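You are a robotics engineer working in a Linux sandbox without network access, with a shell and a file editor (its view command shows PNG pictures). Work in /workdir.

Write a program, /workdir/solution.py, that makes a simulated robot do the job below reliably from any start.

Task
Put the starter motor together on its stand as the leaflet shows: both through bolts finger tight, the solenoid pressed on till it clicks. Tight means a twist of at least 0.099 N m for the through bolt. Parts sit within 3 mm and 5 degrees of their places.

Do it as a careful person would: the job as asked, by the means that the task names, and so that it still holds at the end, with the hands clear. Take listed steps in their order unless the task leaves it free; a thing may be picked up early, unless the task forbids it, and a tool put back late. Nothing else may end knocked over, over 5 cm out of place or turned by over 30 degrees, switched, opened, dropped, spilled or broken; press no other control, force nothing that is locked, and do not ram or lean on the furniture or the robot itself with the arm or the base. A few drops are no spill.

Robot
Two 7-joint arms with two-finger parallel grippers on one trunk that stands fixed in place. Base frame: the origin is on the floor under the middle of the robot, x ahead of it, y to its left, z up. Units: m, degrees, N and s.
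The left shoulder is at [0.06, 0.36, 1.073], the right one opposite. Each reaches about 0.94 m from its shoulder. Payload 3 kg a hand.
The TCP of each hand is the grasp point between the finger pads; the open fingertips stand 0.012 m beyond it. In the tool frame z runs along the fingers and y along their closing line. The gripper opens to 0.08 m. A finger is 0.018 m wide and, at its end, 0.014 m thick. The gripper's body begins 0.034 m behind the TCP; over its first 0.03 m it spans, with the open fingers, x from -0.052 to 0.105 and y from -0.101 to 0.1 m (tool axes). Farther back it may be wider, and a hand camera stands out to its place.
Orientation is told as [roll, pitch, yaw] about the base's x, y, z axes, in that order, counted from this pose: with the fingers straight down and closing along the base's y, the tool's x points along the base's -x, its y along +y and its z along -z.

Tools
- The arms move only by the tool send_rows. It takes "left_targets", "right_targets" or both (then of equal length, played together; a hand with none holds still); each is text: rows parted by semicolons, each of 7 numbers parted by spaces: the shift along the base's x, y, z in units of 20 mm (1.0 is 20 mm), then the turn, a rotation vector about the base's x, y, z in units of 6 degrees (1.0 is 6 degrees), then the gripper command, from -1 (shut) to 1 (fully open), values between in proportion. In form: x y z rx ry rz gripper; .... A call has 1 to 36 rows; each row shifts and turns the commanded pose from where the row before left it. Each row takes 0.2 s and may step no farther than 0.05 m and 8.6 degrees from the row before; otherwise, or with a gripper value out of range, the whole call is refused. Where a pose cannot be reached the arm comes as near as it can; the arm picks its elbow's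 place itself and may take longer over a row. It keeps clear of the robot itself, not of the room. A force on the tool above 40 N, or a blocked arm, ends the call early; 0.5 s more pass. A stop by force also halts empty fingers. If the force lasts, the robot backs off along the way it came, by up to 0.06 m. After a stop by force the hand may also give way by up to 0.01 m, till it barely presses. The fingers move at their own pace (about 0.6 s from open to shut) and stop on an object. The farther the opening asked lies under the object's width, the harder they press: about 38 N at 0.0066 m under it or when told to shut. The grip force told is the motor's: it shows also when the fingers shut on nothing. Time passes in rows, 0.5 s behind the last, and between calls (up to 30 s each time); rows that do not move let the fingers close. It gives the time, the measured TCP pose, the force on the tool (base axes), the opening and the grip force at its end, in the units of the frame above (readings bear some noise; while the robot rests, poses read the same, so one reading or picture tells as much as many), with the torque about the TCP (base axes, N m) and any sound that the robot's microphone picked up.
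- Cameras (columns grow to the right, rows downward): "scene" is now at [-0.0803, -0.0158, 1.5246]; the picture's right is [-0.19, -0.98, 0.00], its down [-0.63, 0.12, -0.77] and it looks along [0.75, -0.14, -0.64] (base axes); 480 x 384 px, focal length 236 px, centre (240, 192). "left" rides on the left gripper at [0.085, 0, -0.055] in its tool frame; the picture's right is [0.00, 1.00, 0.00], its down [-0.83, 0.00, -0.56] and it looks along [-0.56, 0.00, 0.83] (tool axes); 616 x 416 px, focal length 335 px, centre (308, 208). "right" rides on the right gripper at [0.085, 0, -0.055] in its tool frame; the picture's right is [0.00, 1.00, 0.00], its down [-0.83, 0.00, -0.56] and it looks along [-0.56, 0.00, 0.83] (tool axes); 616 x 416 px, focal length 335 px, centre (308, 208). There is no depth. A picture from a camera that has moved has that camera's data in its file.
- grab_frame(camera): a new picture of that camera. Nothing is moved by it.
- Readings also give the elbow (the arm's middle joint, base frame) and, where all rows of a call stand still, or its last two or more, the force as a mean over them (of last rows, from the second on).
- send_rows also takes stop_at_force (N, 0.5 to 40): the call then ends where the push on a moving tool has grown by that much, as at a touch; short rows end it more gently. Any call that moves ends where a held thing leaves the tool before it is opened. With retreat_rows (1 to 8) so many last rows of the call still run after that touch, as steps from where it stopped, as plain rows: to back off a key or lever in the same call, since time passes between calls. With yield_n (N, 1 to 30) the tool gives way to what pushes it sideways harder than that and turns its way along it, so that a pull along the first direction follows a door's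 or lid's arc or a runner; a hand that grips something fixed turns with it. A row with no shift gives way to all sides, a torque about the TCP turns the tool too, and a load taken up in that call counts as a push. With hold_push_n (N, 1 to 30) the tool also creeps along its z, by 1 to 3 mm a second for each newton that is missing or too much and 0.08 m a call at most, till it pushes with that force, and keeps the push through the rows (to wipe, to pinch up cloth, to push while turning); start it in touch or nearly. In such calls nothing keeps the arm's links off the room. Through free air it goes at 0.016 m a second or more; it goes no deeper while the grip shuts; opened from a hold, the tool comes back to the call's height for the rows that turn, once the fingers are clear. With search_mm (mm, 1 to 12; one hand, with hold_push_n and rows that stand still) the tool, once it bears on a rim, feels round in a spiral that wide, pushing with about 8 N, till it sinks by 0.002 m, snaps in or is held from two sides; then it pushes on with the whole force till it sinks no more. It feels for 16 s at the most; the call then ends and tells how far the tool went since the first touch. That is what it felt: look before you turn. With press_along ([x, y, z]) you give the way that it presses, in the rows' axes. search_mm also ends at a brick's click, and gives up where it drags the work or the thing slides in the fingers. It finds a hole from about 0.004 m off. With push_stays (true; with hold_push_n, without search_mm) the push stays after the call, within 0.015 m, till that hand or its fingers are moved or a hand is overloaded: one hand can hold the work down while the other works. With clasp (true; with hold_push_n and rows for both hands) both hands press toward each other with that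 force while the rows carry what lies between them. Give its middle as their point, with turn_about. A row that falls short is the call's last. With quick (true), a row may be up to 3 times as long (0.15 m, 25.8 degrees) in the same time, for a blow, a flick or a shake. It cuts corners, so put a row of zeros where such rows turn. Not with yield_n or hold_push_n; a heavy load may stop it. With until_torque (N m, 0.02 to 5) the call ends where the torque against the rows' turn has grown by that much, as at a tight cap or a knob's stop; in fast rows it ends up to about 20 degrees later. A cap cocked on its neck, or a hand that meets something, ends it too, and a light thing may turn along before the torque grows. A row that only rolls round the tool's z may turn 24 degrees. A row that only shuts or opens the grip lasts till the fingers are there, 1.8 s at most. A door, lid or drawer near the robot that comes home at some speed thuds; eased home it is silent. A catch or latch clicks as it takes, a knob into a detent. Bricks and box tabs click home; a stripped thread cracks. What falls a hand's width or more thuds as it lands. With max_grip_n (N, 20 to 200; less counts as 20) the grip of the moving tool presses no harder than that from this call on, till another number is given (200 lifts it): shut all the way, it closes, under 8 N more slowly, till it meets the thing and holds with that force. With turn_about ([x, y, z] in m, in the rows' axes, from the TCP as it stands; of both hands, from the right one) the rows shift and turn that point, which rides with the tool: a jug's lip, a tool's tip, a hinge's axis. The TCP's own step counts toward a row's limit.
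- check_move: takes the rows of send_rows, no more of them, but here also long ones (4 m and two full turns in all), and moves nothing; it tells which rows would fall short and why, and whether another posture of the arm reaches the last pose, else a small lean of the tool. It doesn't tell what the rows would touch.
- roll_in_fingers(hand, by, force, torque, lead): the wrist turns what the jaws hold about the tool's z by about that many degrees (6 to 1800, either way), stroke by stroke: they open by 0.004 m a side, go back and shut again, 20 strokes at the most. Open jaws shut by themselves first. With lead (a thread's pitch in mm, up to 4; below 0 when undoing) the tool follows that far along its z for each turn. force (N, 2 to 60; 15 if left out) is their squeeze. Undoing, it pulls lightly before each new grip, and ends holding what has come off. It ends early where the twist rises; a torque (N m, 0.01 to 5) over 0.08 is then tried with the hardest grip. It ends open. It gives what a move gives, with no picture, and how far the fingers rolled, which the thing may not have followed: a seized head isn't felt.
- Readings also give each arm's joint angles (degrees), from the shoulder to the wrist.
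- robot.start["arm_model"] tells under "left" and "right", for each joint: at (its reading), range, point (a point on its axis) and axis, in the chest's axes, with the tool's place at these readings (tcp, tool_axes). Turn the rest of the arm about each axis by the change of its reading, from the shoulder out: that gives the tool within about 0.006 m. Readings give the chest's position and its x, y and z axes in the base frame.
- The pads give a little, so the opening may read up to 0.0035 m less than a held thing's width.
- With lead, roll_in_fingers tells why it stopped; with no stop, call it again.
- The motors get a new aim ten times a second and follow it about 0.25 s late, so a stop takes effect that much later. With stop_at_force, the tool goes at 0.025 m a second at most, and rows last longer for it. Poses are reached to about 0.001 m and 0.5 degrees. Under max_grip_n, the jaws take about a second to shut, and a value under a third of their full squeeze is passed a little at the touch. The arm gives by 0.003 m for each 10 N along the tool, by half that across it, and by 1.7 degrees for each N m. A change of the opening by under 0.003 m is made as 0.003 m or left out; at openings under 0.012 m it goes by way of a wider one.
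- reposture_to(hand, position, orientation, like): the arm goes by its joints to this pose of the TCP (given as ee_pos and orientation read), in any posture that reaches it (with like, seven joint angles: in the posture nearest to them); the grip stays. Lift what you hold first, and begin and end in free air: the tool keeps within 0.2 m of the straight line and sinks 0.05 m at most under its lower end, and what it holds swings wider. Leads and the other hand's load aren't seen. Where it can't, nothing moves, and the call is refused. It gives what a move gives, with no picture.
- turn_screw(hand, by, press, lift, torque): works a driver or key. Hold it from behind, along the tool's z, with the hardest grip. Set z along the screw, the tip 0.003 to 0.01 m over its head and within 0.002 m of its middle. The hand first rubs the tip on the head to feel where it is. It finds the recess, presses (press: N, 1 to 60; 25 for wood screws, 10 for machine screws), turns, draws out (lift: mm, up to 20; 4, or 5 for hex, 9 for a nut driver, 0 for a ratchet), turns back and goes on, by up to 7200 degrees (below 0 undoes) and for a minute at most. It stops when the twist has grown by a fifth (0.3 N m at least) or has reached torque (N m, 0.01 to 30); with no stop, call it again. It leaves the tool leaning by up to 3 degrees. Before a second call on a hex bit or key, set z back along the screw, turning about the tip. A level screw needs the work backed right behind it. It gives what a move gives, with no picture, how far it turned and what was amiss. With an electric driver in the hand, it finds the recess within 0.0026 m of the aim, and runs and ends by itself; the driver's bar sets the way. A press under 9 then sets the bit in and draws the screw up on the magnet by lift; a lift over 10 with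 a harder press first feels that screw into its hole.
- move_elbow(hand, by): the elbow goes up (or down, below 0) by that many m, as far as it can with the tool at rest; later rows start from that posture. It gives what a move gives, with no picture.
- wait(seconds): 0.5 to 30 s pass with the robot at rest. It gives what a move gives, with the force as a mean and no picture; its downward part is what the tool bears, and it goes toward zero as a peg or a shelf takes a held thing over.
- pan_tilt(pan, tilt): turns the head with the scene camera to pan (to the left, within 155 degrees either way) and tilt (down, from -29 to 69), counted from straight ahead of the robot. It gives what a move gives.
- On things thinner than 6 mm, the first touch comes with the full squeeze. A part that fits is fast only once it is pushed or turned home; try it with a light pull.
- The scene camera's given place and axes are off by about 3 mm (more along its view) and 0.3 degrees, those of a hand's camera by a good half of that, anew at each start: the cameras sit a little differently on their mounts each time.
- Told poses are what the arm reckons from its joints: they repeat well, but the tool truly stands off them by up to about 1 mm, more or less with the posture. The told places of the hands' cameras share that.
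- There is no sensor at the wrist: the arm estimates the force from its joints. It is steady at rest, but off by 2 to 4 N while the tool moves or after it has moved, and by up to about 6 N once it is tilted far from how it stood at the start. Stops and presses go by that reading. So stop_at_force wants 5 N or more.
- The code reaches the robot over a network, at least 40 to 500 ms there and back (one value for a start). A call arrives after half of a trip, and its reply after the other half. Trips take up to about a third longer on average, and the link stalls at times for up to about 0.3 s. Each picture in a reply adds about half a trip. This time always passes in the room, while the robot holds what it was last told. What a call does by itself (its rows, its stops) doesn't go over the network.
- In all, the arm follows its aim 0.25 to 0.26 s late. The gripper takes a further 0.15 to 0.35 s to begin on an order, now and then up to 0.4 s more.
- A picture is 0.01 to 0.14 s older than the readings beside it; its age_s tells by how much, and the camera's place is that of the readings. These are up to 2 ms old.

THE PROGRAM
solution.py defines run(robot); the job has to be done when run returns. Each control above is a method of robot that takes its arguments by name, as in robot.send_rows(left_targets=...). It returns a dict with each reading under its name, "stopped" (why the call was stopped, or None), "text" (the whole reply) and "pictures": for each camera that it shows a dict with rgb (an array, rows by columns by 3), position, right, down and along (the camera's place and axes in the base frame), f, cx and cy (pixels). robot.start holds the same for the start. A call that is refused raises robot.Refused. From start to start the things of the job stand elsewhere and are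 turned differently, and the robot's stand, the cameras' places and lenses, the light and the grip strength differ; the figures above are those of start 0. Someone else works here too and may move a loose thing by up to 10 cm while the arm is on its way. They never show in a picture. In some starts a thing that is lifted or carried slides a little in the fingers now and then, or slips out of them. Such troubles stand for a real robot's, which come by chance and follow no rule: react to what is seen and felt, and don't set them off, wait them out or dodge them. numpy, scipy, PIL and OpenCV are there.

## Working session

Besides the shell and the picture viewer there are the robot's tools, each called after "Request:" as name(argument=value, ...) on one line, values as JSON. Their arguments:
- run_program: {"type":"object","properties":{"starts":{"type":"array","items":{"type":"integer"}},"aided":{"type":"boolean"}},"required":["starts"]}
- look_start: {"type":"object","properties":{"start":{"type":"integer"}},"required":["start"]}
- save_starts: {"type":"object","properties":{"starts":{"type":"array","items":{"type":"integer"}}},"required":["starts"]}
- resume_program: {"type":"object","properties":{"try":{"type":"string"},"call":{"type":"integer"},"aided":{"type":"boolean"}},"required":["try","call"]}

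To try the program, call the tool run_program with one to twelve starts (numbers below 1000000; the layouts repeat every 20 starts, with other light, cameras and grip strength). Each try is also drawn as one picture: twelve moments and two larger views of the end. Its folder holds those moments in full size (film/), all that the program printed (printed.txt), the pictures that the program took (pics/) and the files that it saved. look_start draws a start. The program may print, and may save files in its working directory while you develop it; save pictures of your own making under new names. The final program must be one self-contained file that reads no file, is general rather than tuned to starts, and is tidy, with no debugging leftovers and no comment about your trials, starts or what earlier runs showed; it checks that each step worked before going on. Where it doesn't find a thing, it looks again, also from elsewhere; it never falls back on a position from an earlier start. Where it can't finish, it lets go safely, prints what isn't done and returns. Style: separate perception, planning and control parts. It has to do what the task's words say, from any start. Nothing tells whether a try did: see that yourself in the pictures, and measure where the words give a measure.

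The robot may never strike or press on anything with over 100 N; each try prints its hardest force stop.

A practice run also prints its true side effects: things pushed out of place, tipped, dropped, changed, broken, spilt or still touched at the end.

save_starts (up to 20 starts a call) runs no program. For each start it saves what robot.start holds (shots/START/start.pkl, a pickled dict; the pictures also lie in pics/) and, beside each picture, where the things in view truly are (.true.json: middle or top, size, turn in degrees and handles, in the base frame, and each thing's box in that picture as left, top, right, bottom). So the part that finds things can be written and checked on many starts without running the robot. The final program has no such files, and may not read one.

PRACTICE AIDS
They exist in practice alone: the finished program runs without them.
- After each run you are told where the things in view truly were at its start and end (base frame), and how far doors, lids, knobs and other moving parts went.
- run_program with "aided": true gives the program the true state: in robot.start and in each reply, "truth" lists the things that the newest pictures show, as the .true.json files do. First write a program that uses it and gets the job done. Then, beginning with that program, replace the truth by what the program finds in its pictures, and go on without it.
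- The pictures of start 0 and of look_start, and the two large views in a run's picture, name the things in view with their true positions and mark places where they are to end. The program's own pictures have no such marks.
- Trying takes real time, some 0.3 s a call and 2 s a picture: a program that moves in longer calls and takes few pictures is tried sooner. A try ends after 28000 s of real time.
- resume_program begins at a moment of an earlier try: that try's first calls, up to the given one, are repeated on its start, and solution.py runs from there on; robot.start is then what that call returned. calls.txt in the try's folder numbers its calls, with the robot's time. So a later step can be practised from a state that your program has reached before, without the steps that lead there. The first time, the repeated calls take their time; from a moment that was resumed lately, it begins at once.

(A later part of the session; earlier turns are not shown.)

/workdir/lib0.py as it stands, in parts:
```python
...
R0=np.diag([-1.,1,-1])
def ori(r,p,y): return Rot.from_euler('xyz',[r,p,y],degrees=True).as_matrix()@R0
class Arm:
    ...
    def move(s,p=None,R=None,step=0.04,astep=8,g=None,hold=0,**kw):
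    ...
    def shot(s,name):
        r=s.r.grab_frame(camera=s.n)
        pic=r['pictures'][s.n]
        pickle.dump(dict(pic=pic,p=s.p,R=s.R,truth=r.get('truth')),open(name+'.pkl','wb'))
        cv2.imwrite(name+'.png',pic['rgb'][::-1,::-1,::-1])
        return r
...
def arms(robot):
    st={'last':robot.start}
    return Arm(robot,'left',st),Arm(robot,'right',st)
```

Request:
run_program(starts=[0], aided=true)

```text
start 0: the program ran to its end; ended at 12 s after 14 calls; force stops 0; side effects: none; picture: runs/003_start0/film.png
truly, at the start (base frame, m): pinion drive middle [0.632, 0.039, 0.763], turned -73.0 degrees; ring gear middle [0.625, 0.135, 0.752], turned -65.0 degrees; planet carrier middle [0.86, 0.06, 0.79], turned -90.0 degrees; planet gear middle [0.647, -0.058, 0.746], turned -114.0 degrees; planet gear middle [0.646, -0.137, 0.746], turned -81.0 degrees; gear cover middle [0.759, 0.185, 0.749], turned -62.0 degrees; armature middle [0.86, 0.14, 0.798], turned -90.0 degrees; field yoke middle [0.79, -0.313, 0.774], turned -78.0 degrees; brush holder middle [0.754, 0.044, 0.748], turned -117.0 degrees; end cover middle [0.727, -0.399, 0.755], turned -88.0 degrees; through bolt middle [0.857, -0.36, 0.812], turned -90.0 degrees; through bolt middle [0.863, -0.415, 0.812], turned -90.0 degrees; solenoid middle [0.651, -0.316, 0.777], turned -65.0 degrees
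truly, at the end (base frame, m): pinion drive middle [0.632, 0.039, 0.763], turned -73.0 degrees; ring gear middle [0.625, 0.135, 0.752], turned -65.0 degrees; planet carrier middle [0.86, 0.06, 0.79], turned -90.0 degrees; gear cover middle [0.759, 0.185, 0.749], turned -62.0 degrees; armature middle [0.86, 0.14, 0.798], turned -90.0 degrees; field yoke middle [0.79, -0.313, 0.774], turned -78.0 degrees; brush holder middle [0.754, 0.044, 0.748], turned -117.0 degrees; end cover middle [0.727, -0.399, 0.755], turned -88.0 degrees; through bolt middle [0.857, -0.36, 0.812], turned -90.0 degrees; through bolt middle [0.863, -0.415, 0.812], turned -90.0 degrees; solenoid middle [0.651, -0.316, 0.777], turned -65.0 degrees; leaflet middle [1.043, 0.102, 0.873], turned -98.0 degrees; starter nose housing middle [0.77, -0.142, 0.79], turned -90.0 degrees
', 'left_wrist_force', 'left_wrist_torque', 'left_grip_width', 'left_gripper_force', 'left_joint angles', 'left_elbow', 'right_ee_pos', 'right_orientation', 'right_wrist_force', 'right_wrist_torque', 'right_grip_width', 'right_gripper_force', 'right_joint angles', 'right_elbow', "left joints allow a turn about the tool's z of", 'chest position', 'chest axes', 'head pan, tilt', 'truth', 'pictures']) dict_keys([])
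taken dict_keys(['stopped', 'text', 'taken', 'truth', 'pictures'])
[{'name': 'pinion drive', 'centre': [0.632, 0.039, 0.763], 'size': [0.04, 0.04, 0.046], 'yaw': -73.0, 'tilt': 0, 'foot_top_z': [0.74, 0.786]}, {'name': 'ring gear', 'centre': [0.625, 0.135, 0.752], 'size': [0.06, 0.06, 0.024], 'yaw': -65.0, 'tilt': 0, 'foot_top_z': [0.74, 0.765]}, {'name': 'planet carrier', 'centre': [0.86, 0.06, 0.79], 'size': [0.042, 0.042, 0.091], 'yaw': -90.0, 'tilt': 0, 'foot_top_z': [0.745, 0.836]}, {'name': 'gear cover', 'centre': [0.759, 0.185, 0.749], 'size': [0.067, 0.067, 0.019], 'yaw': -62.0, 'tilt': 0, 'foot_top_z': [0.74, 0.759]}, {'name': 'armature', 'centre': [0.86, 0.14, 0.798], 'size': [0.046, 0.046, 0.106], 'yaw': -90.0, 'tilt': 0, 'foot_top_z': [0.745, 0.851]}, {'name': 'field yoke', 'centre': [0.79, -0.313, 0.774], 'size': [0.06, 0.06, 0.068], 'yaw': -78.0, 'tilt': 0, 'foot_top_z': [0.74, 0.808]}, {'name': 'brush holder', 'centre': [0.754, 0.044, 0.748], 'size': [0.06, 0.06, 0.016], 'yaw': -117.0, 'tilt': 0, 'foot_top_z': [0.74, 0.756]}, {'name': 'end cover', 'centre': [0.727, -0.399, 0.755], 'size': [0.06, 0.099, 0.03], 'yaw': -88.0, 'tilt': 0, 'foot_top_z': [0.74, 0.77]}, {'name': 'through bolt', 'centre': [0.857, -0.36, 0.812], 'size': [0.016, 0.016, 0.135], 'yaw': -90.0, 'tilt': 3, 'foot_top_z': [0.745, 0.88]}, {'name': 'through bolt', 'centre': [0.863, -0.415, 0.812], 'size': [0.016, 0.016, 0.135], 'yaw': -90.0, 'tilt': 3, 'foot_top_z': [0.745, 0.88]}, {'name': 'solenoid', 'centre': [0.651, -0.316, 0.777], 'size': [0.044, 0.044, 0.074], 'yaw': -65.0, 'tilt': 0, 'foot_top_z': [0.74, 0.814]}, {'name': 'leaflet', 'centre': [1.043, 0.102, 0.873], 'size': [0.42, 0.193, 0.265], 'yaw': -98.0, 'tilt': 0, 'foot_top_z': [0.74, 1.005]}, {'name': 'starter nose housing', 'centre':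 [0.77, -0.142, 0.79], 'size': [0.124, 0.114, 0.082], 'yaw': -90.0, 'tilt': 0, 'foot_top_z': [0.749, 0.831]}]
[0.9244 0.2146 1.0372] None
[0.9237 0.2106 1.0368] None
[0.9222 0.2025 1.037 ] None
[0.9212 0.1928 1.0327] None
[0.921  0.1842 1.026 ] None
[0.9331 0.2209 0.9683] None
```

```bash
cd /workdir; ls runs/003_start0 runs/003_start0/*/; head -c 2500 runs/003_start0/printed.txt; cat runs/003_start0/calls.txt | cut -c1-200
```

```text
runs/003_start0:
calls.txt
film
film.png
leaf0.pkl
leaf0.png
leaf1.pkl
leaf1.png
leaf2.pkl
leaf2.png
leaf3.pkl
leaf3.png
leaf4.pkl
leaf4.png
leaf5.pkl
leaf5.png
leaf6.pkl
leaf6.png
pics
printed.txt
solution.py

runs/003_start0/film/:
00_0s.png
01_0s.png
02_6s.png
03_6s.png
04_6s.png
05_6s.png
06_12s.png
07_12s.png
08_12s.png
09_12s.png
10_12s.png
11_12s.png

runs/003_start0/pics/:
000_left.json
000_left.png
000_right.json
000_right.png
000_scene.json
000_scene.png
002_left.json
002_left.png
004_left.json
004_left.png
007_left.json
007_left.png
009_left.json
009_left.png
011_left.json
011_left.png
013_left.json
013_left.png
016_left.json
016_left.png
time_s: 2.2
left_ee_pos: [0.8098, 0.1194, 1.0305]
left_orientation: [0.0, -24.7, 0.1]
left_wrist_force: [0.8, -3.0, 2.0]
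left_wrist_torque: [0.41, -0.13, 0.19]
left_grip_width: 0.08
left_gripper_force: 0.0
left_joint angles: [14.9, 34.4, 5.0, 82.7, -16.2, 40.5, 28.8]
left_elbow: [0.2961, 0.2901, 1.287]
right_ee_pos: [0.348, -0.6657, 1.04]
right_orientation: [-0.1, 0.0, 0.0]
right_wrist_force: [0.0, -0.4, 0.0]
right_wrist_torque: [0.12, -0.16, 0.0]
right_grip_width: 0.08
right_gripper_force: 0.0
right_joint angles: [-46.9, -20.0, 0.2, 144.8, 0.0, 55.1, -46.7]
right_elbow: [0.0389, -0.337, 1.3978]
left joints allow a turn about the tool's z of: [250.0, -120.0]
chest position: [-0.0002, 0.0002, 1.0729]
chest axes: [[1.0, 0.0, 0.0002], [0.0, 1.0, -0.0001], [-0.0002, 0.0001, 1.0]]
head pan, tilt: [-10.7, 39.8]
dict_keys(['stopped', 'text', 'time_s', 'left_ee_pos', 'left_orientation', 'left_wrist_force', 'left_wrist_torque', 'left_grip_width', 'left_gripper_force', 'left_joint angles', 'left_elbow', 'right_ee_pos', 'right_orientation', 'right_wrist_force', 'right_wrist_torque', 'right_grip_width', 'right_gripper_force', 'right_joint angles', 'right_elbow', "left joints allow a turn about the tool's z of", 'chest position', 'chest axes', 'head pan, tilt', 'truth', 'pictures']) dict_keys([])
taken dict_keys(['stopped', 'text', 'taken', 'truth', 'pictures'])
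[{'name': 'pinion drive', 'centre': [0.632, 0.039, 0.763], 'size': [0.04, 0.04, 0.046], 'yaw': -73.0, 'tilt': 0, 'foot_top_z': [0.74, 0.786]}, {'name': 'ring gear', 'centre': [0.625, 0.135, 0.752], 'size': [0.06, 0.06, 0.024], 'yaw': -65.0, 'tilt': 0, 'foot_top_z': [0.74, 0.765]}, {'name': 'planet carrier', 'centre': [0.86, 0.06, 0.79], 'size': [0.042, 0.042, 0.091], 'yaw': -90.0, 'tilt': 0, 'foot_top_z': [0.745, 0.836]}, {'name': 'gear cover', 'centre': [0.759, 0.185, 0.749], 'size': [0.067, 0.067, 0.019], 'yaw': -62.0, 'tilt': 0, 'foot_top_z': [0.74, 0.759]}, {'name': 'armature', 'centre': [0.86, 0.14, 0.798], 'size': [0.046, 0.046, 0.106], 'yaw': -90.0, 'tilt': 0, 'foot_top_z': [0.745, 0.851]}, {'name': 'field yoke', 'centre': [0.79, -0.313, 0.774], 'size': [0.06, 0.06, 0.068], 'yaw': -78.0, 'tilt': 0, 'foot_top_z': [0.74, 0.808]}, {'name': 'brush holder', 'centre': [0.754, 0.044, 0.748], 'size': [0.06, 0.06, 0.016], 'yaw': -117.0, 'tilt': 0, 'foot_top_z': [0.74, 0.756]}, {'name': 'end cover', 'centre': [0.727, -0.399, 0.755], 'size': [0.06, 0.099, 0.03], 'yaw': -88.0, 'tilt': 0, 'foot_top_z': [0.74, 0.77]},1 2.2 s send_rows
2 2.5 s grab_frame
3 4.6 s send_rows
4 4.8 s grab_frame
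5 5.9 s send_rows
6 6.1 s grab_frame
7 7.2 s send_rows
8 7.4 s grab_frame
9 8.5 s send_rows
10 8.7 s grab_frame
11 9.8 s send_rows
12 10.1 s grab_frame
13 11.5 s send_rows
14 11.8 s grab_frame
```

```bash
cd /workdir; python3 -c "
import cv2,numpy as np
a=[cv2.imread(f'runs/003_start0/leaf{i}.png') for i in (0,1,5,6)]
a=[cv2.resize(x,None,fx=1.6,fy=1.6,interpolation=cv2.INTER_CUBIC) for x in a]
cv2.imwrite('v/a.png',np.vstack([np.hstack(a[:2]),np.hstack(a[2:])]))"
```

```text
(no output)
```

View /workdir/v/a.png

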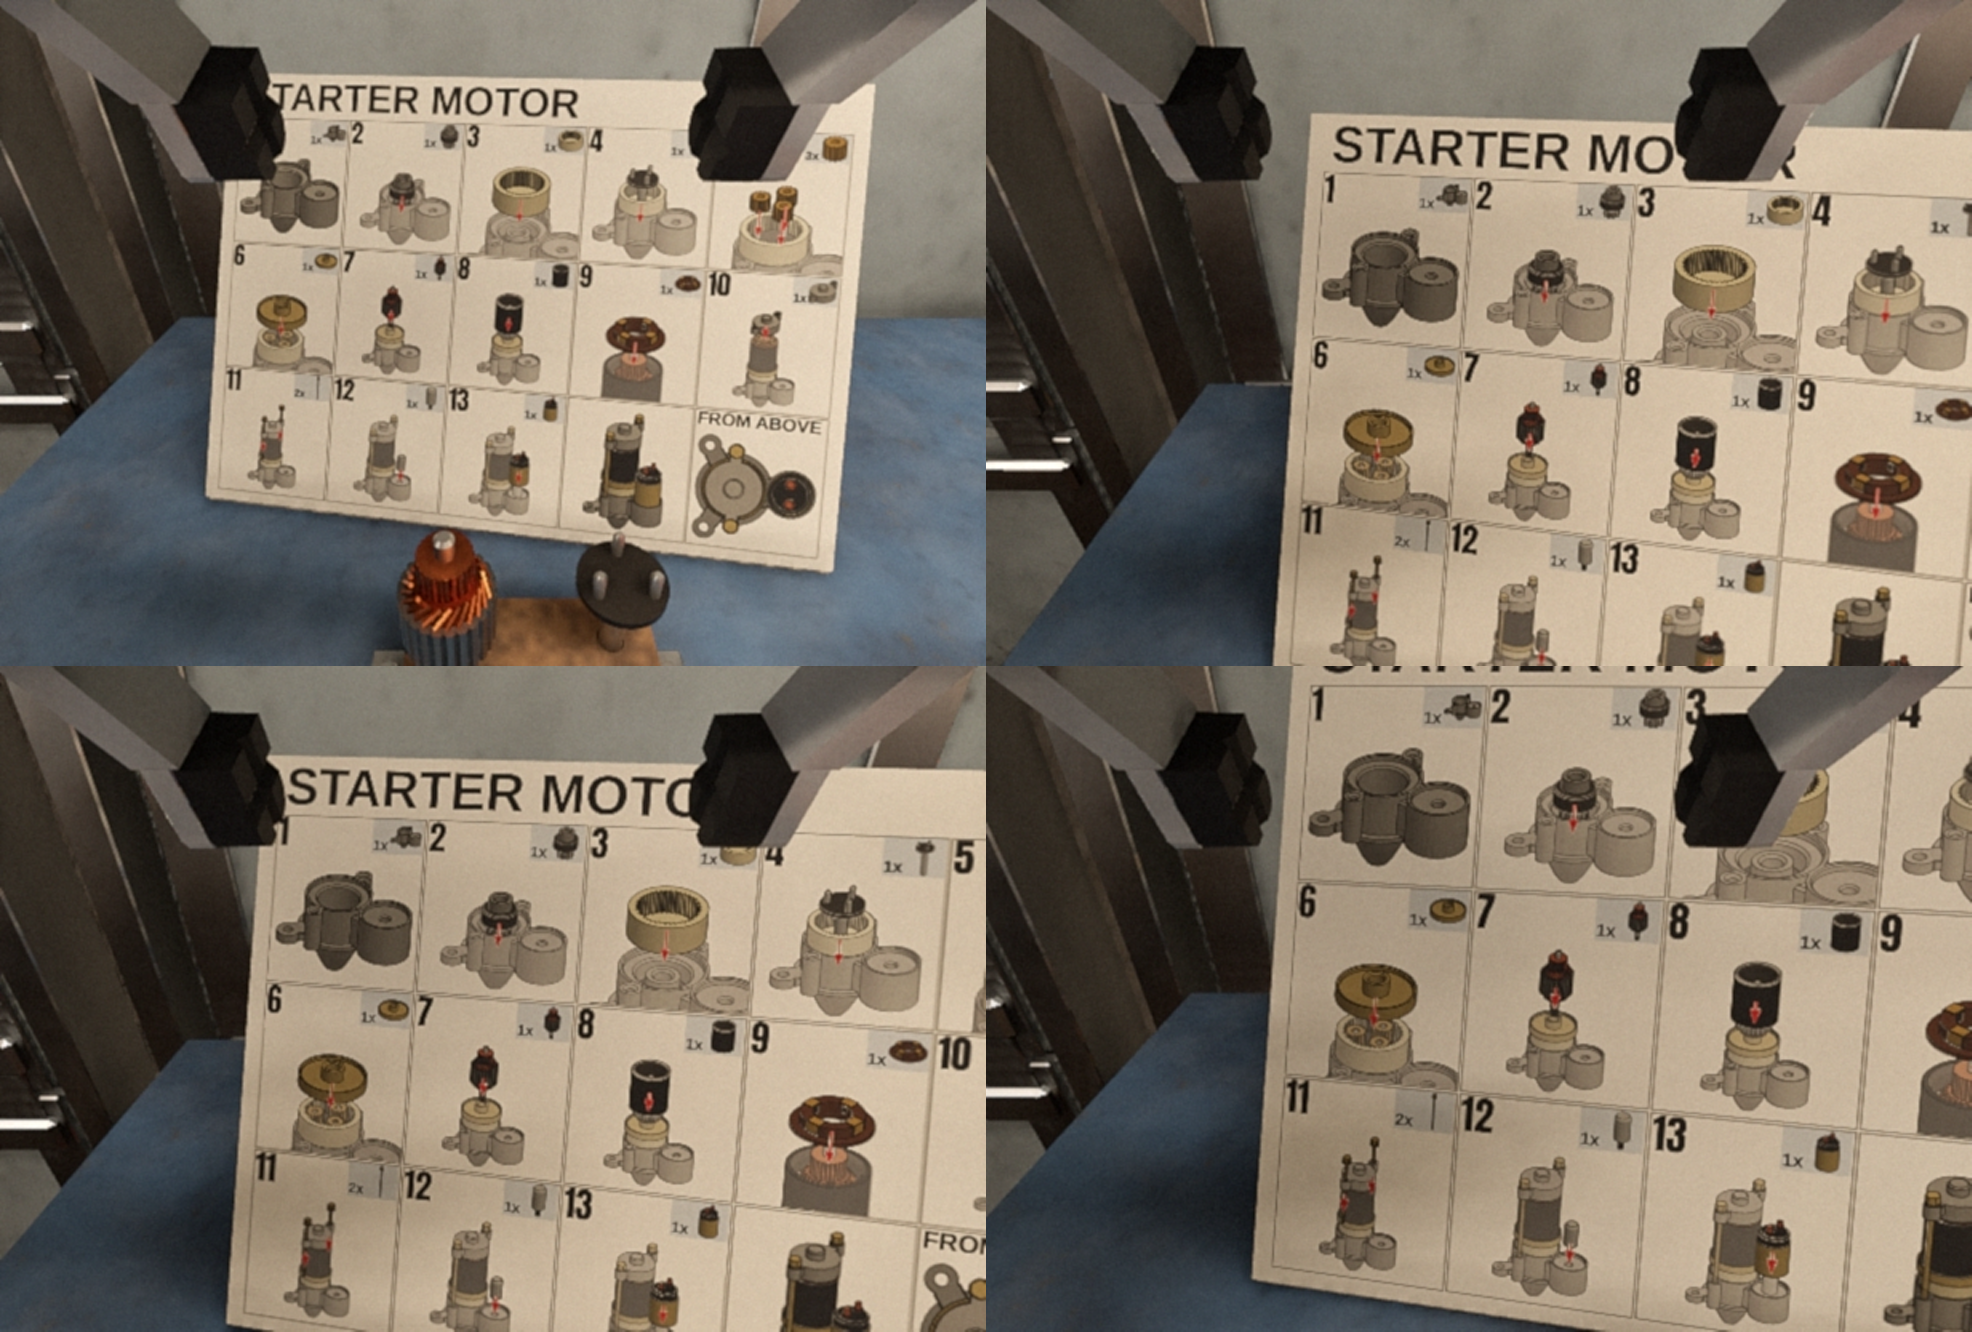

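```bash
cd /workdir; cat > body.py <<'EOF'
def lk(A,target,dist,tilt,flip=False,dyaw=0):
    sh=np.array([0.06,0.36 if A.n=='left' else -0.36])
    az=np.degrees(np.arctan2(target[1]-sh[1],target[0]-sh[0]))+dyaw
    R=Rot.from_euler('z',az,degrees=True).as_matrix()@Rot.from_euler('y',-tilt,degrees=True).as_matrix()@Rot.from_euler('z',flip,degrees=True).as_matrix()@R0
    al=R@np.array([-0.563,0,0.826])
    p=np.array(target)-al*dist-R@np.array([0.085,0,-0.055])
    A.move(p,R); e=np.linalg.norm(A.p-p)
    if e>0.003: print('short',A.n,target,e)
def run(robot):
    L,R=arms(robot)
    R.move([0.6,-0.3,1.05])
    # leaflet, last panels
    lk(L,[1.0,0.0,0.82],0.24,35,0); L.shot('leafA')
    L.move(L.p+[-0.15,0.1,0.05],ori(0,0,0))
    for n,t,d,tl in [('ring',[0.625,0.135,0.755],0.14,0),('pinion',[0.632,0.039,0.765],0.15,0),('pinionb',[0.632,0.039,0.765],0.15,30),('planet',[0.647,-0.058,0.75],0.13,0),('brush',[0.754,0.044,0.75],0.135,10),('cover',[0.759,0.185,0.75],0.135,0),('coverb',[0.759,0.185,0.75],0.14,25),('arm',[0.86,0.14,0.81],0.17,30),('carrier',[0.86,0.06,0.81],0.15,30)]:
        lk(L,t,d+0.04,tl,0); lk(L,t,d,tl,0); L.shot(n); L.move(L.p+[0,0,0.04])
    L.move([0.5,0.35,1.05],ori(0,0,0))
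    for n,t,d,tl,f in [('sol',[0.651,-0.316,0.79],0.16,0,0),('solb',[0.651,-0.316,0.79],0.16,30,0),('end',[0.727,-0.399,0.755],0.15,0,0),('yoke',[0.79,-0.313,0.79],0.17,0,0),('bolts',[0.86,-0.36,0.82],0.24,25,0),('hous0',[0.77,-0.142,0.81],0.17,0,0),('hous1',[0.77,-0.142,0.81],0.17,35,0),('hous2',[0.77,-0.142,0.81],0.17,0,-80),('hous3',[0.77,-0.142,0.81],0.17,10,-160),('hous4',[0.77,-0.142,0.81],0.17,34,-179),('endt',[0.727,-0.399,0.755],0.16,34,-179),('solt',[0.651,-0.316,0.80],0.16,34,-179),('yoket',[0.79,-0.313,0.80],0.16,34,-179),('boltst',[0.86,-0.36,0.85],0.18,34,-179)]:
        lk(R,t,d+0.04,tl,f); lk(R,t,d,tl,f); r=R.shot(n); R.move(R.p+[0,0,0.04]); print(n,R.st['last']['right_joint angles'])
EOF
cat lib0.py body.py > solution.py
```

```text
(no output)
```

Request:
run_program(starts=[0], aided=true)

```text
start 0: the program ran to its end; ended at 118 s after 97 calls; force stops 0; side effects: none; picture: runs/004_start0/film.png
truly, at the start (base frame, m): pinion drive middle [0.632, 0.039, 0.763], turned -73.0 degrees; ring gear middle [0.625, 0.135, 0.752], turned -65.0 degrees; planet carrier middle [0.86, 0.06, 0.79], turned -90.0 degrees; planet gear middle [0.647, -0.058, 0.746], turned -114.0 degrees; planet gear middle [0.646, -0.137, 0.746], turned -81.0 degrees; gear cover middle [0.759, 0.185, 0.749], turned -62.0 degrees; armature middle [0.86, 0.14, 0.798], turned -90.0 degrees; field yoke middle [0.79, -0.313, 0.774], turned -78.0 degrees; brush holder middle [0.754, 0.044, 0.748], turned -117.0 degrees; end cover middle [0.727, -0.399, 0.755], turned -88.0 degrees; through bolt middle [0.857, -0.36, 0.812], turned -90.0 degrees; through bolt middle [0.863, -0.415, 0.812], turned -90.0 degrees; solenoid middle [0.651, -0.316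, 0.777], turned -65.0 degrees
truly, at the end (base frame, m): pinion drive middle [0.632, 0.039, 0.763], turned -73.0 degrees; ring gear middle [0.625, 0.135, 0.752], turned -65.0 degrees; planet carrier middle [0.86, 0.06, 0.79], turned -90.0 degrees; gear cover middle [0.759, 0.185, 0.749], turned -62.0 degrees; armature middle [0.86, 0.14, 0.798], turned -90.0 degrees; field yoke middle [0.79, -0.313, 0.774], turned -78.0 degrees; brush holder middle [0.754, 0.044, 0.748], turned -117.0 degrees; end cover middle [0.727, -0.399, 0.755], turned -88.0 degrees; solenoid plunger middle [0.86, -0.305, 0.77], turned -90.0 degrees; through bolt middle [0.857, -0.36, 0.812], turned -90.0 degrees; through bolt middle [0.863, -0.415, 0.812], turned -90.0 degrees; solenoid middle [0.651, -0.316, 0.777], turned -65.0 degrees; starter nose housing middle [0.77, -0.142, 0.79], turned -90.0 degrees
sol [-23.8, 21.7, 28.8, 118.7, -14.9, 42.9, 10.0]
solb [1.8, 15.4, -7.1, 139.0, -57.9, -7.4, 50.1]
end [-28.8, 39.6, 29.1, 98.8, -25.3, 47.9, 15.2]
yoke [-19.9, 44.6, 31.6, 82.1, -25.0, 60.3, 13.2]
bolts [-31.1, 26.7, 31.8, 111.1, -29.8, 23.1, 20.0]
hous0 [-8.6, 46.9, 36.4, 77.6, -28.8, 64.7, 14.3]
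hous1 [-5.8, 30.5, 17.7, 114.2, -58.4, 3.6, 47.1]
hous2 [3.7, 44.4, 20.0, 75.2, -15.6, 63.0, 88.3]
short right [0.77, -0.142, 0.81] 0.0035172409701342043
short right [0.77, -0.142, 0.81] 0.0384404122659499
hous3 [64.8, 84.8, -93.2, 78.1, 90.6, 87.0, 118.9]
short right [0.77, -0.142, 0.81] 0.05018229429085831
short right [0.77, -0.142, 0.81] 0.07296052249604845
hous4 [65.9, 84.1, -93.6, 79.9, 90.9, 86.5, 119.0]
endt [66.9, 64.9, -70.1, 120.7, 111.7, 40.5, 113.4]
solt [87.8, 54.3, -78.3, 135.9, 108.1, 38.3, 109.7]
yoket [-16.7, 46.3, 37.1, 83.5, 124.4, -30.7, 40.7]
short right [0.86, -0.36, 0.85] 0.06888210761074812
short right [0.86, -0.36, 0.85] 0.04630750283324766
boltst [-4.4, 46.9, 12.8, 66.3, 163.7, -32.7, 9.4]
```

```bash
cd /workdir; cat > mont.py <<'EOF'
import cv2,numpy as np,sys
def mont(files,out,crop=None,scale=2,cols=3,labels=None):
    ims=[]
    for i,f in enumerate(files):
        a=cv2.imread(f) if isinstance(f,str) else f
        if crop: 
            h,w=a.shape[:2]; a=a[h//2-crop[1]//2:h//2+crop[1]//2,w//2-crop[0]//2:w//2+crop[0]//2]
        a=cv2.resize(a,None,fx=scale,fy=scale,interpolation=cv2.INTER_CUBIC)
        t=labels[i] if labels else (f.split('/')[-1] if isinstance(f,str) else '')
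        cv2.putText(a,t,(4,16),0,0.55,(0,255,255),1,cv2.LINE_AA)
        ims.append(a)
    while len(ims)%cols: ims.append(ims[0]*0)
    cv2.imwrite(out,np.vstack([np.hstack(ims[i:i+cols]) for i in range(0,len(ims),cols)]))
EOF
python3 -c "
from mont import *
d='runs/004_start0/'
mont([d+n+'.png' for n in 'ring pinion pinionb planet brush cover coverb arm carrier'.split()],'v/a.png',(220,220),2.4)
mont([d+n+'.png' for n in 'hous0 hous1 hous2 hous4'.split()],'v/b.png',(380,300),2.2,2)
"
```

```text
(no output)
```

View /workdir/v/a.png

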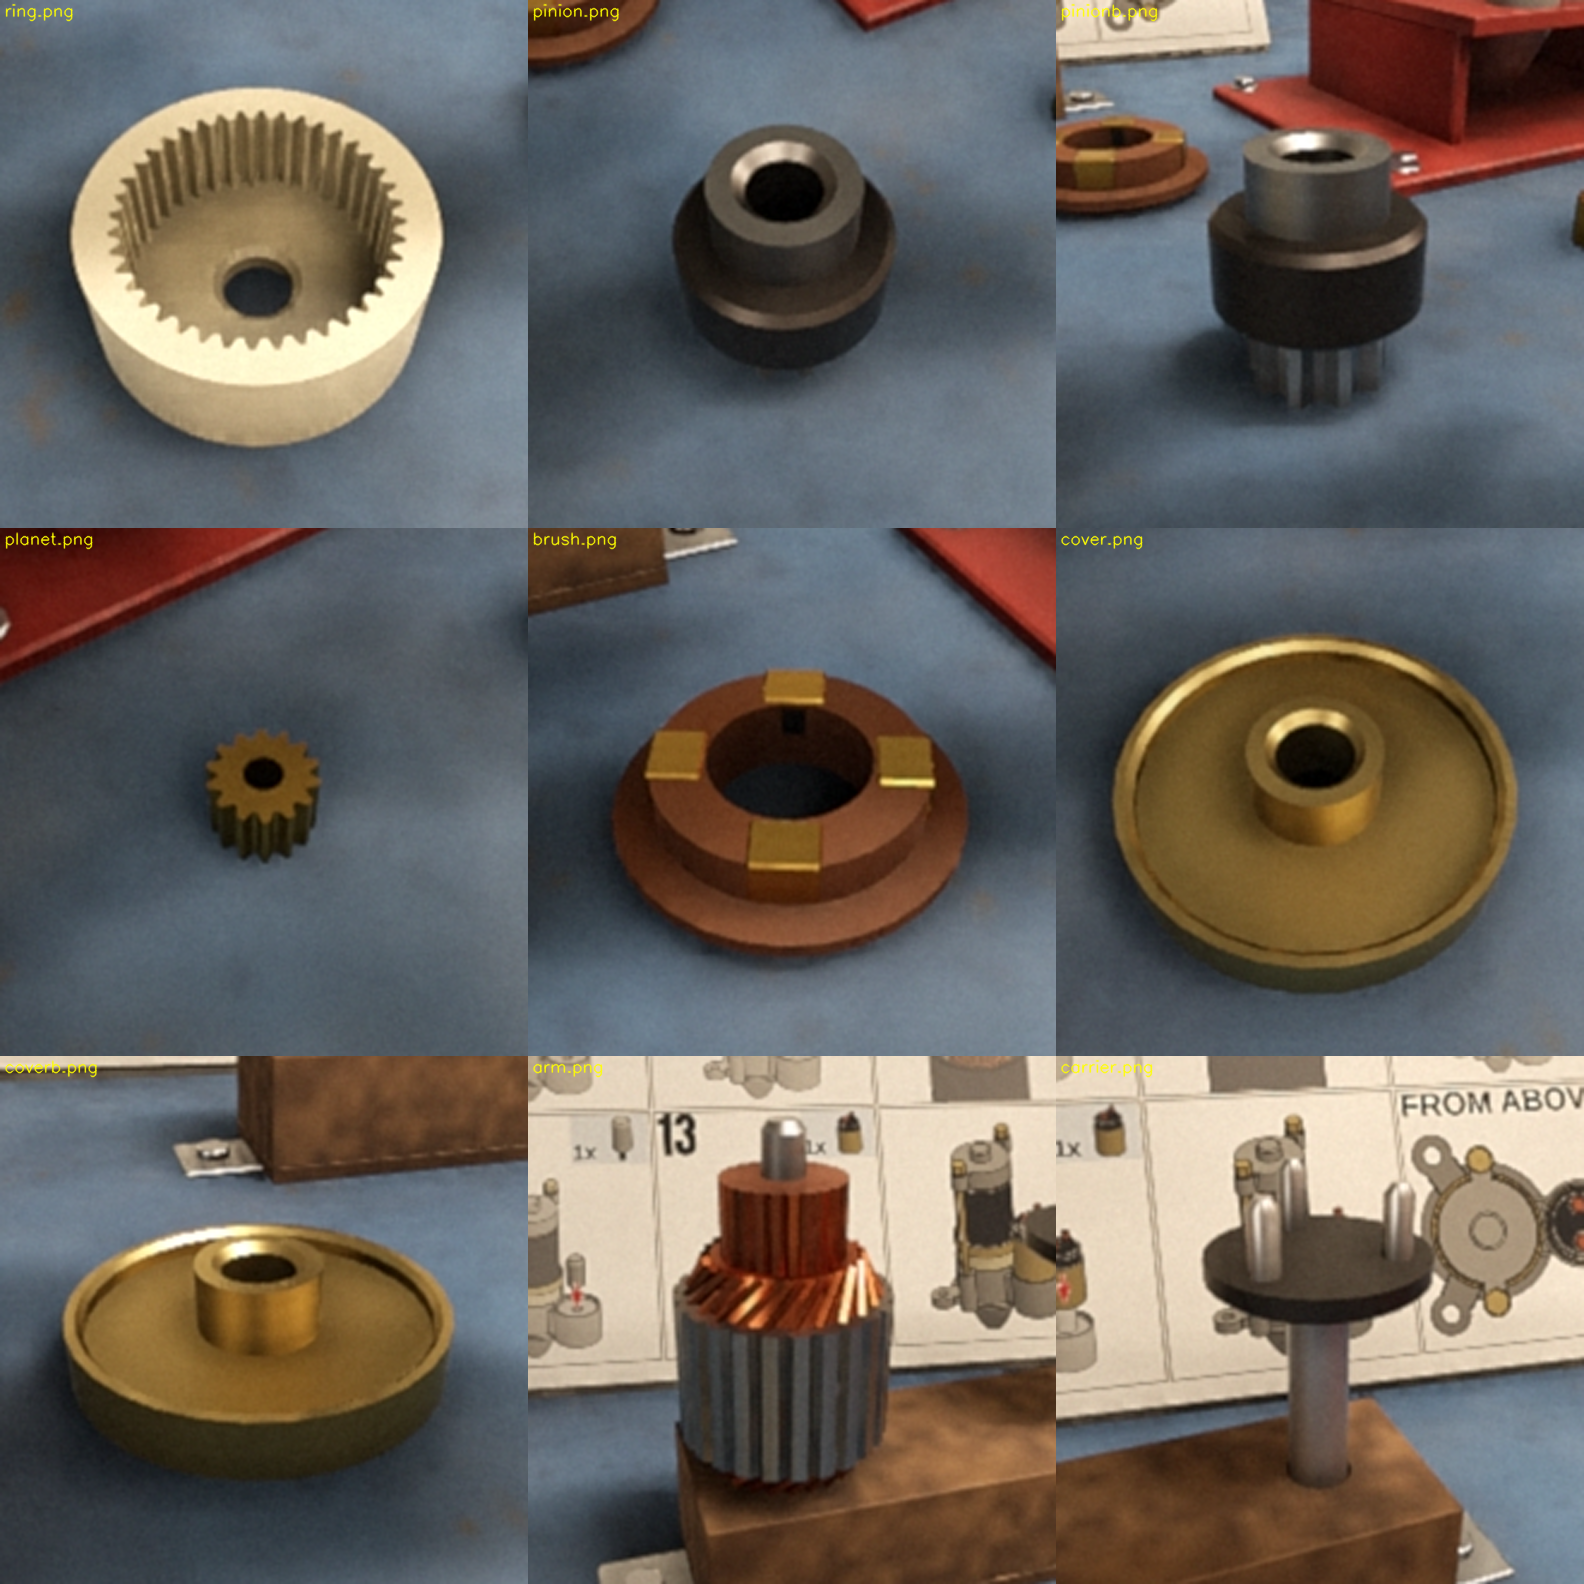

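View /workdir/v/b.png

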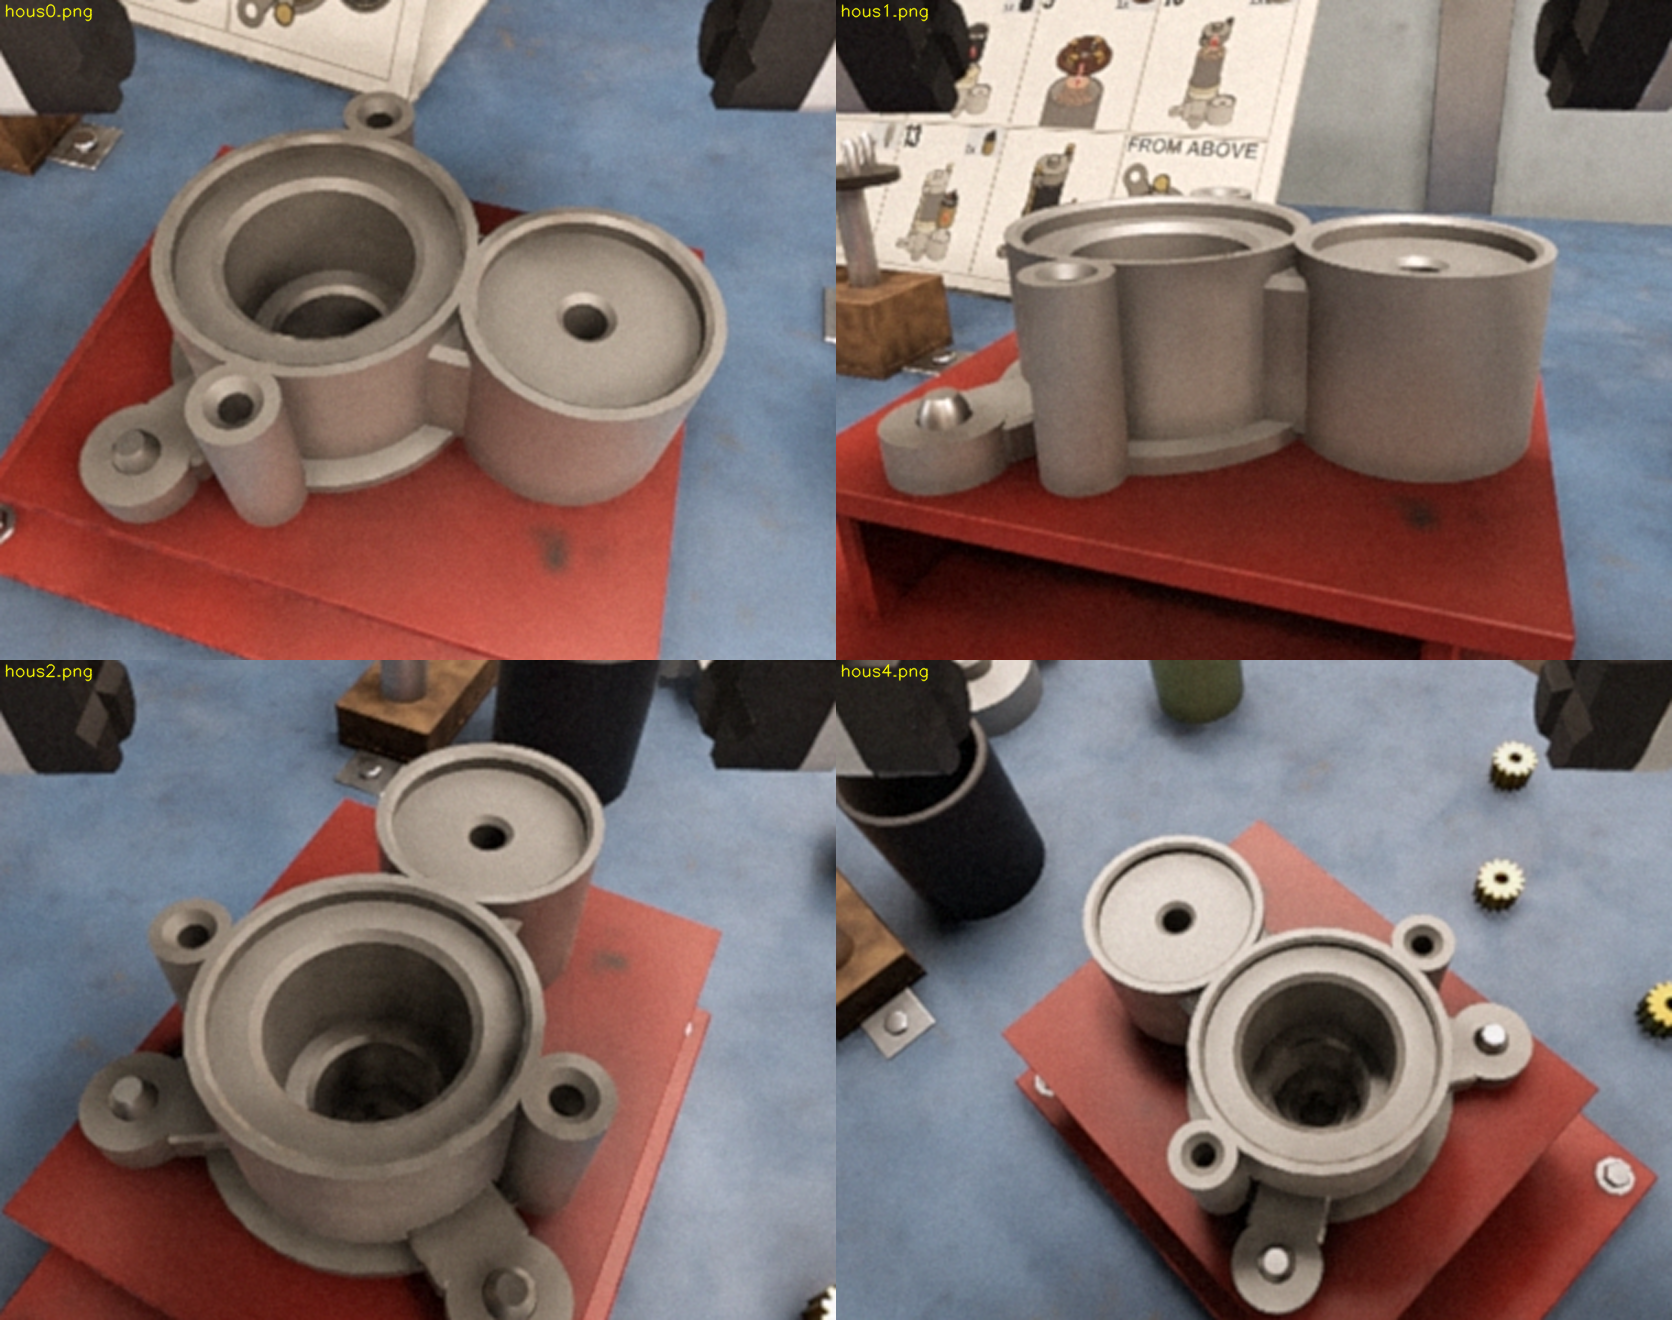

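```bash
cd /workdir; python3 -c "
from mont import *
d='runs/004_start0/'
mont([d+n+'.png' for n in 'sol solb end yoke bolts endt solt yoket boltst'.split()],'v/a.png',(280,280),1.8)
mont([d+'leafA.png'],'v/b.png',(400,260),3,1)
"
```

```text
(no output)
```

View /workdir/v/a.png

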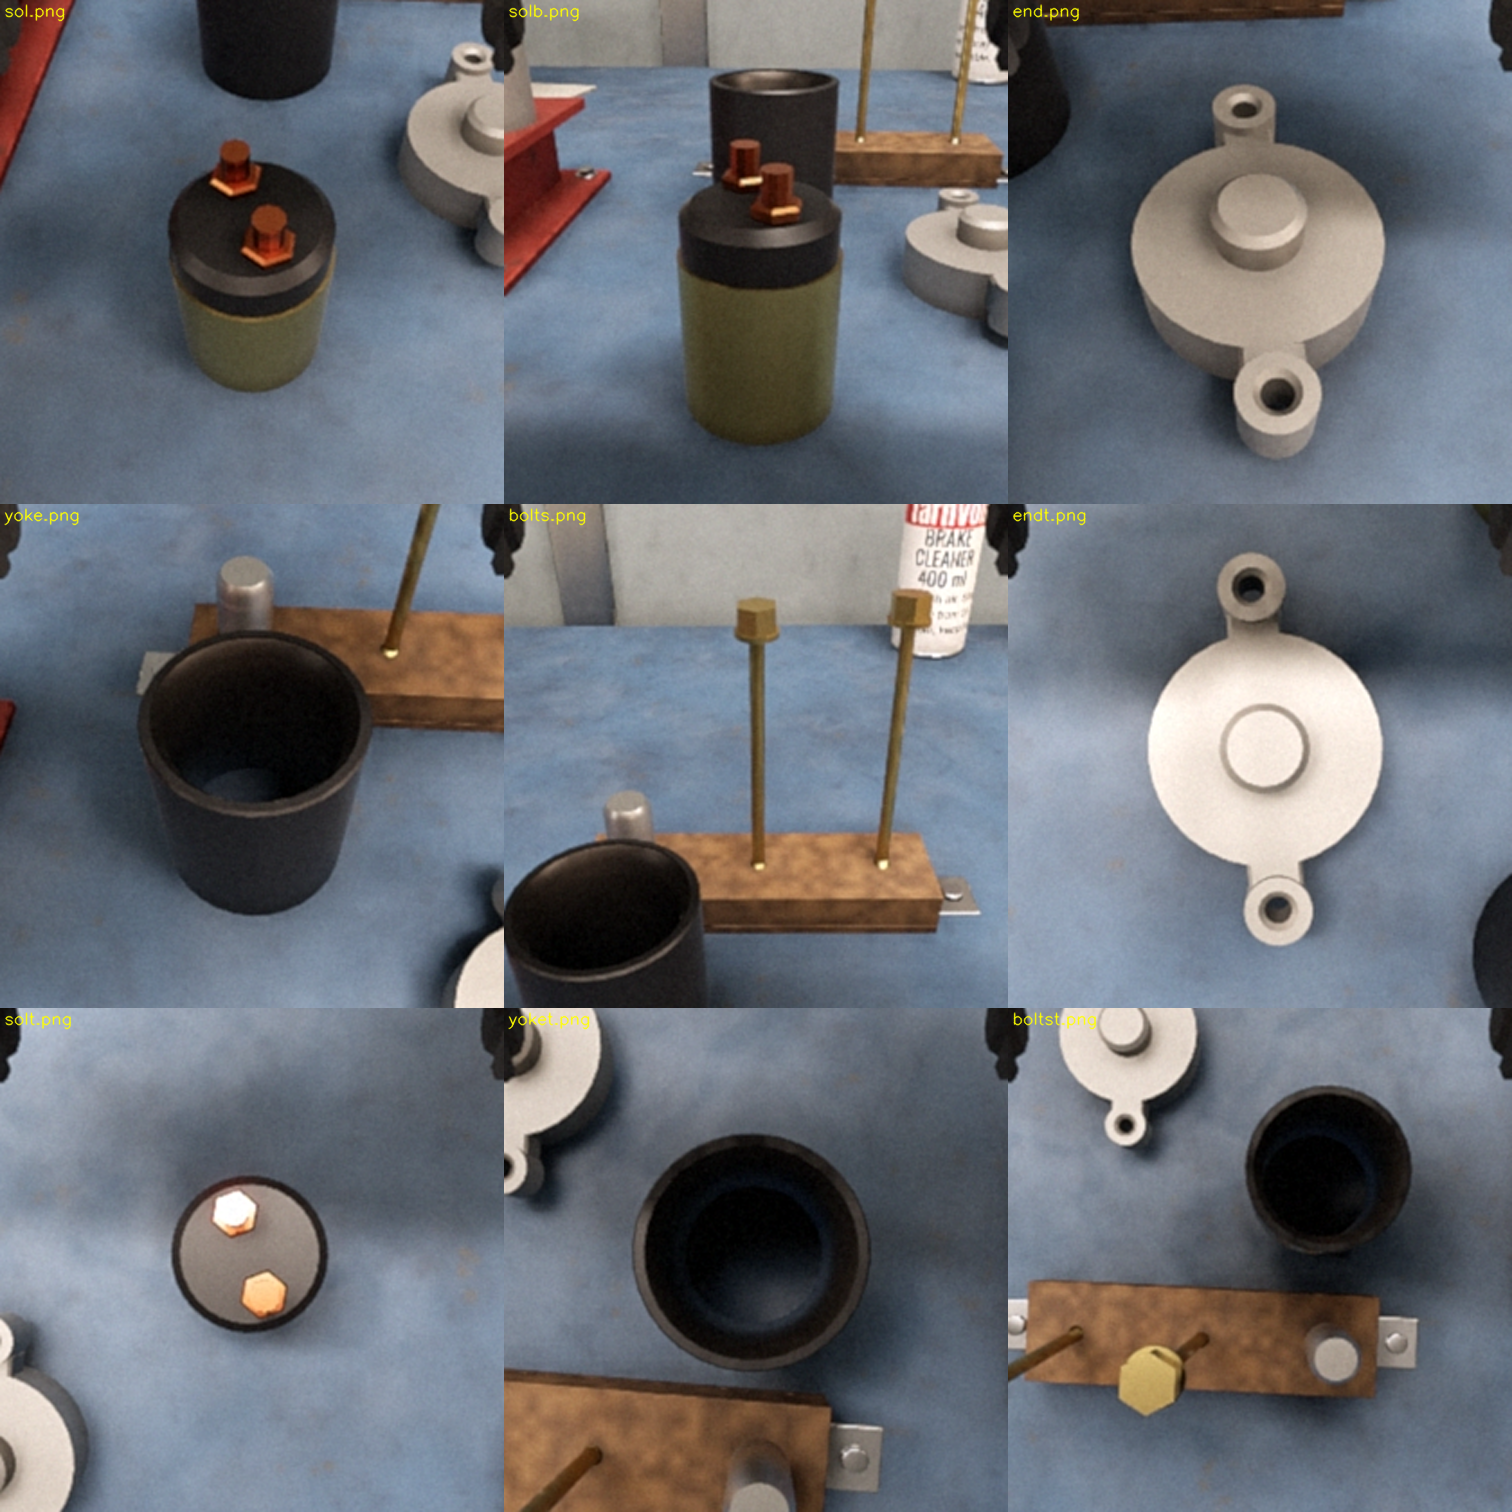

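View /workdir/v/b.png

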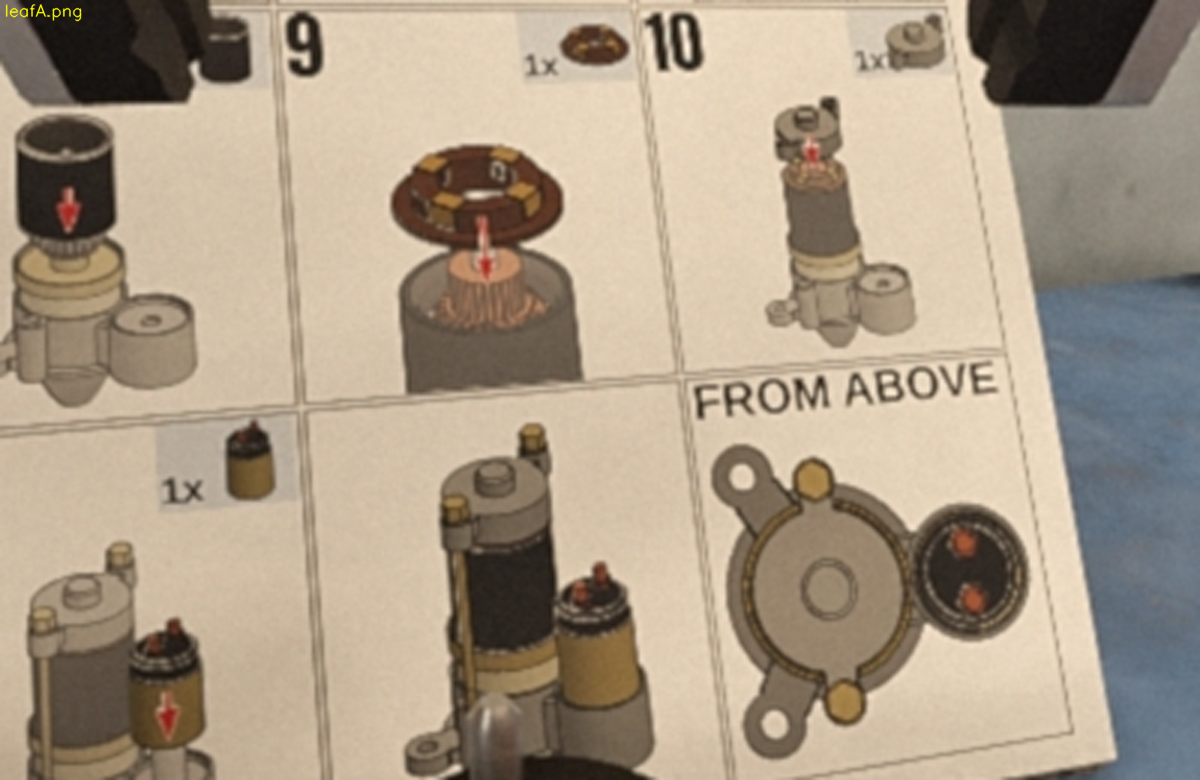

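```bash
cd /workdir
cat > body.py <<'EOF'
def run(robot):
    L,R=arms(robot)
    R.move([0.58,-0.14,1.05],ori(0,0,0))
    # left camera looks along -y, level
    Rl=Rot.from_euler('z',-90,degrees=True).as_matrix()@ori(0,-45,0)
    L.move([0.56,0.10,1.15],Rl); print(L.p,L.st['last']['left_joint angles'])
    out={}
    for i,(yaw,g) in enumerate([(0,1),(0,-0.5),(90,-0.5),(90,1),(90,0.0),(45,0.0)]):
        R.move([0.58,-0.14,1.05],ori(0,0,yaw),g=g,hold=4)
        L.shot('hand%d'%i); pickle.dump((R.p,R.R,R.w),open('handpose%d.pkl'%i,'wb')); print(R.p,R.w,R.st['last']['right_joint angles'])
        R.shot('self%d'%i)
EOF
cat lib0.py body.py > solution.py
```

```text
(no output)
```

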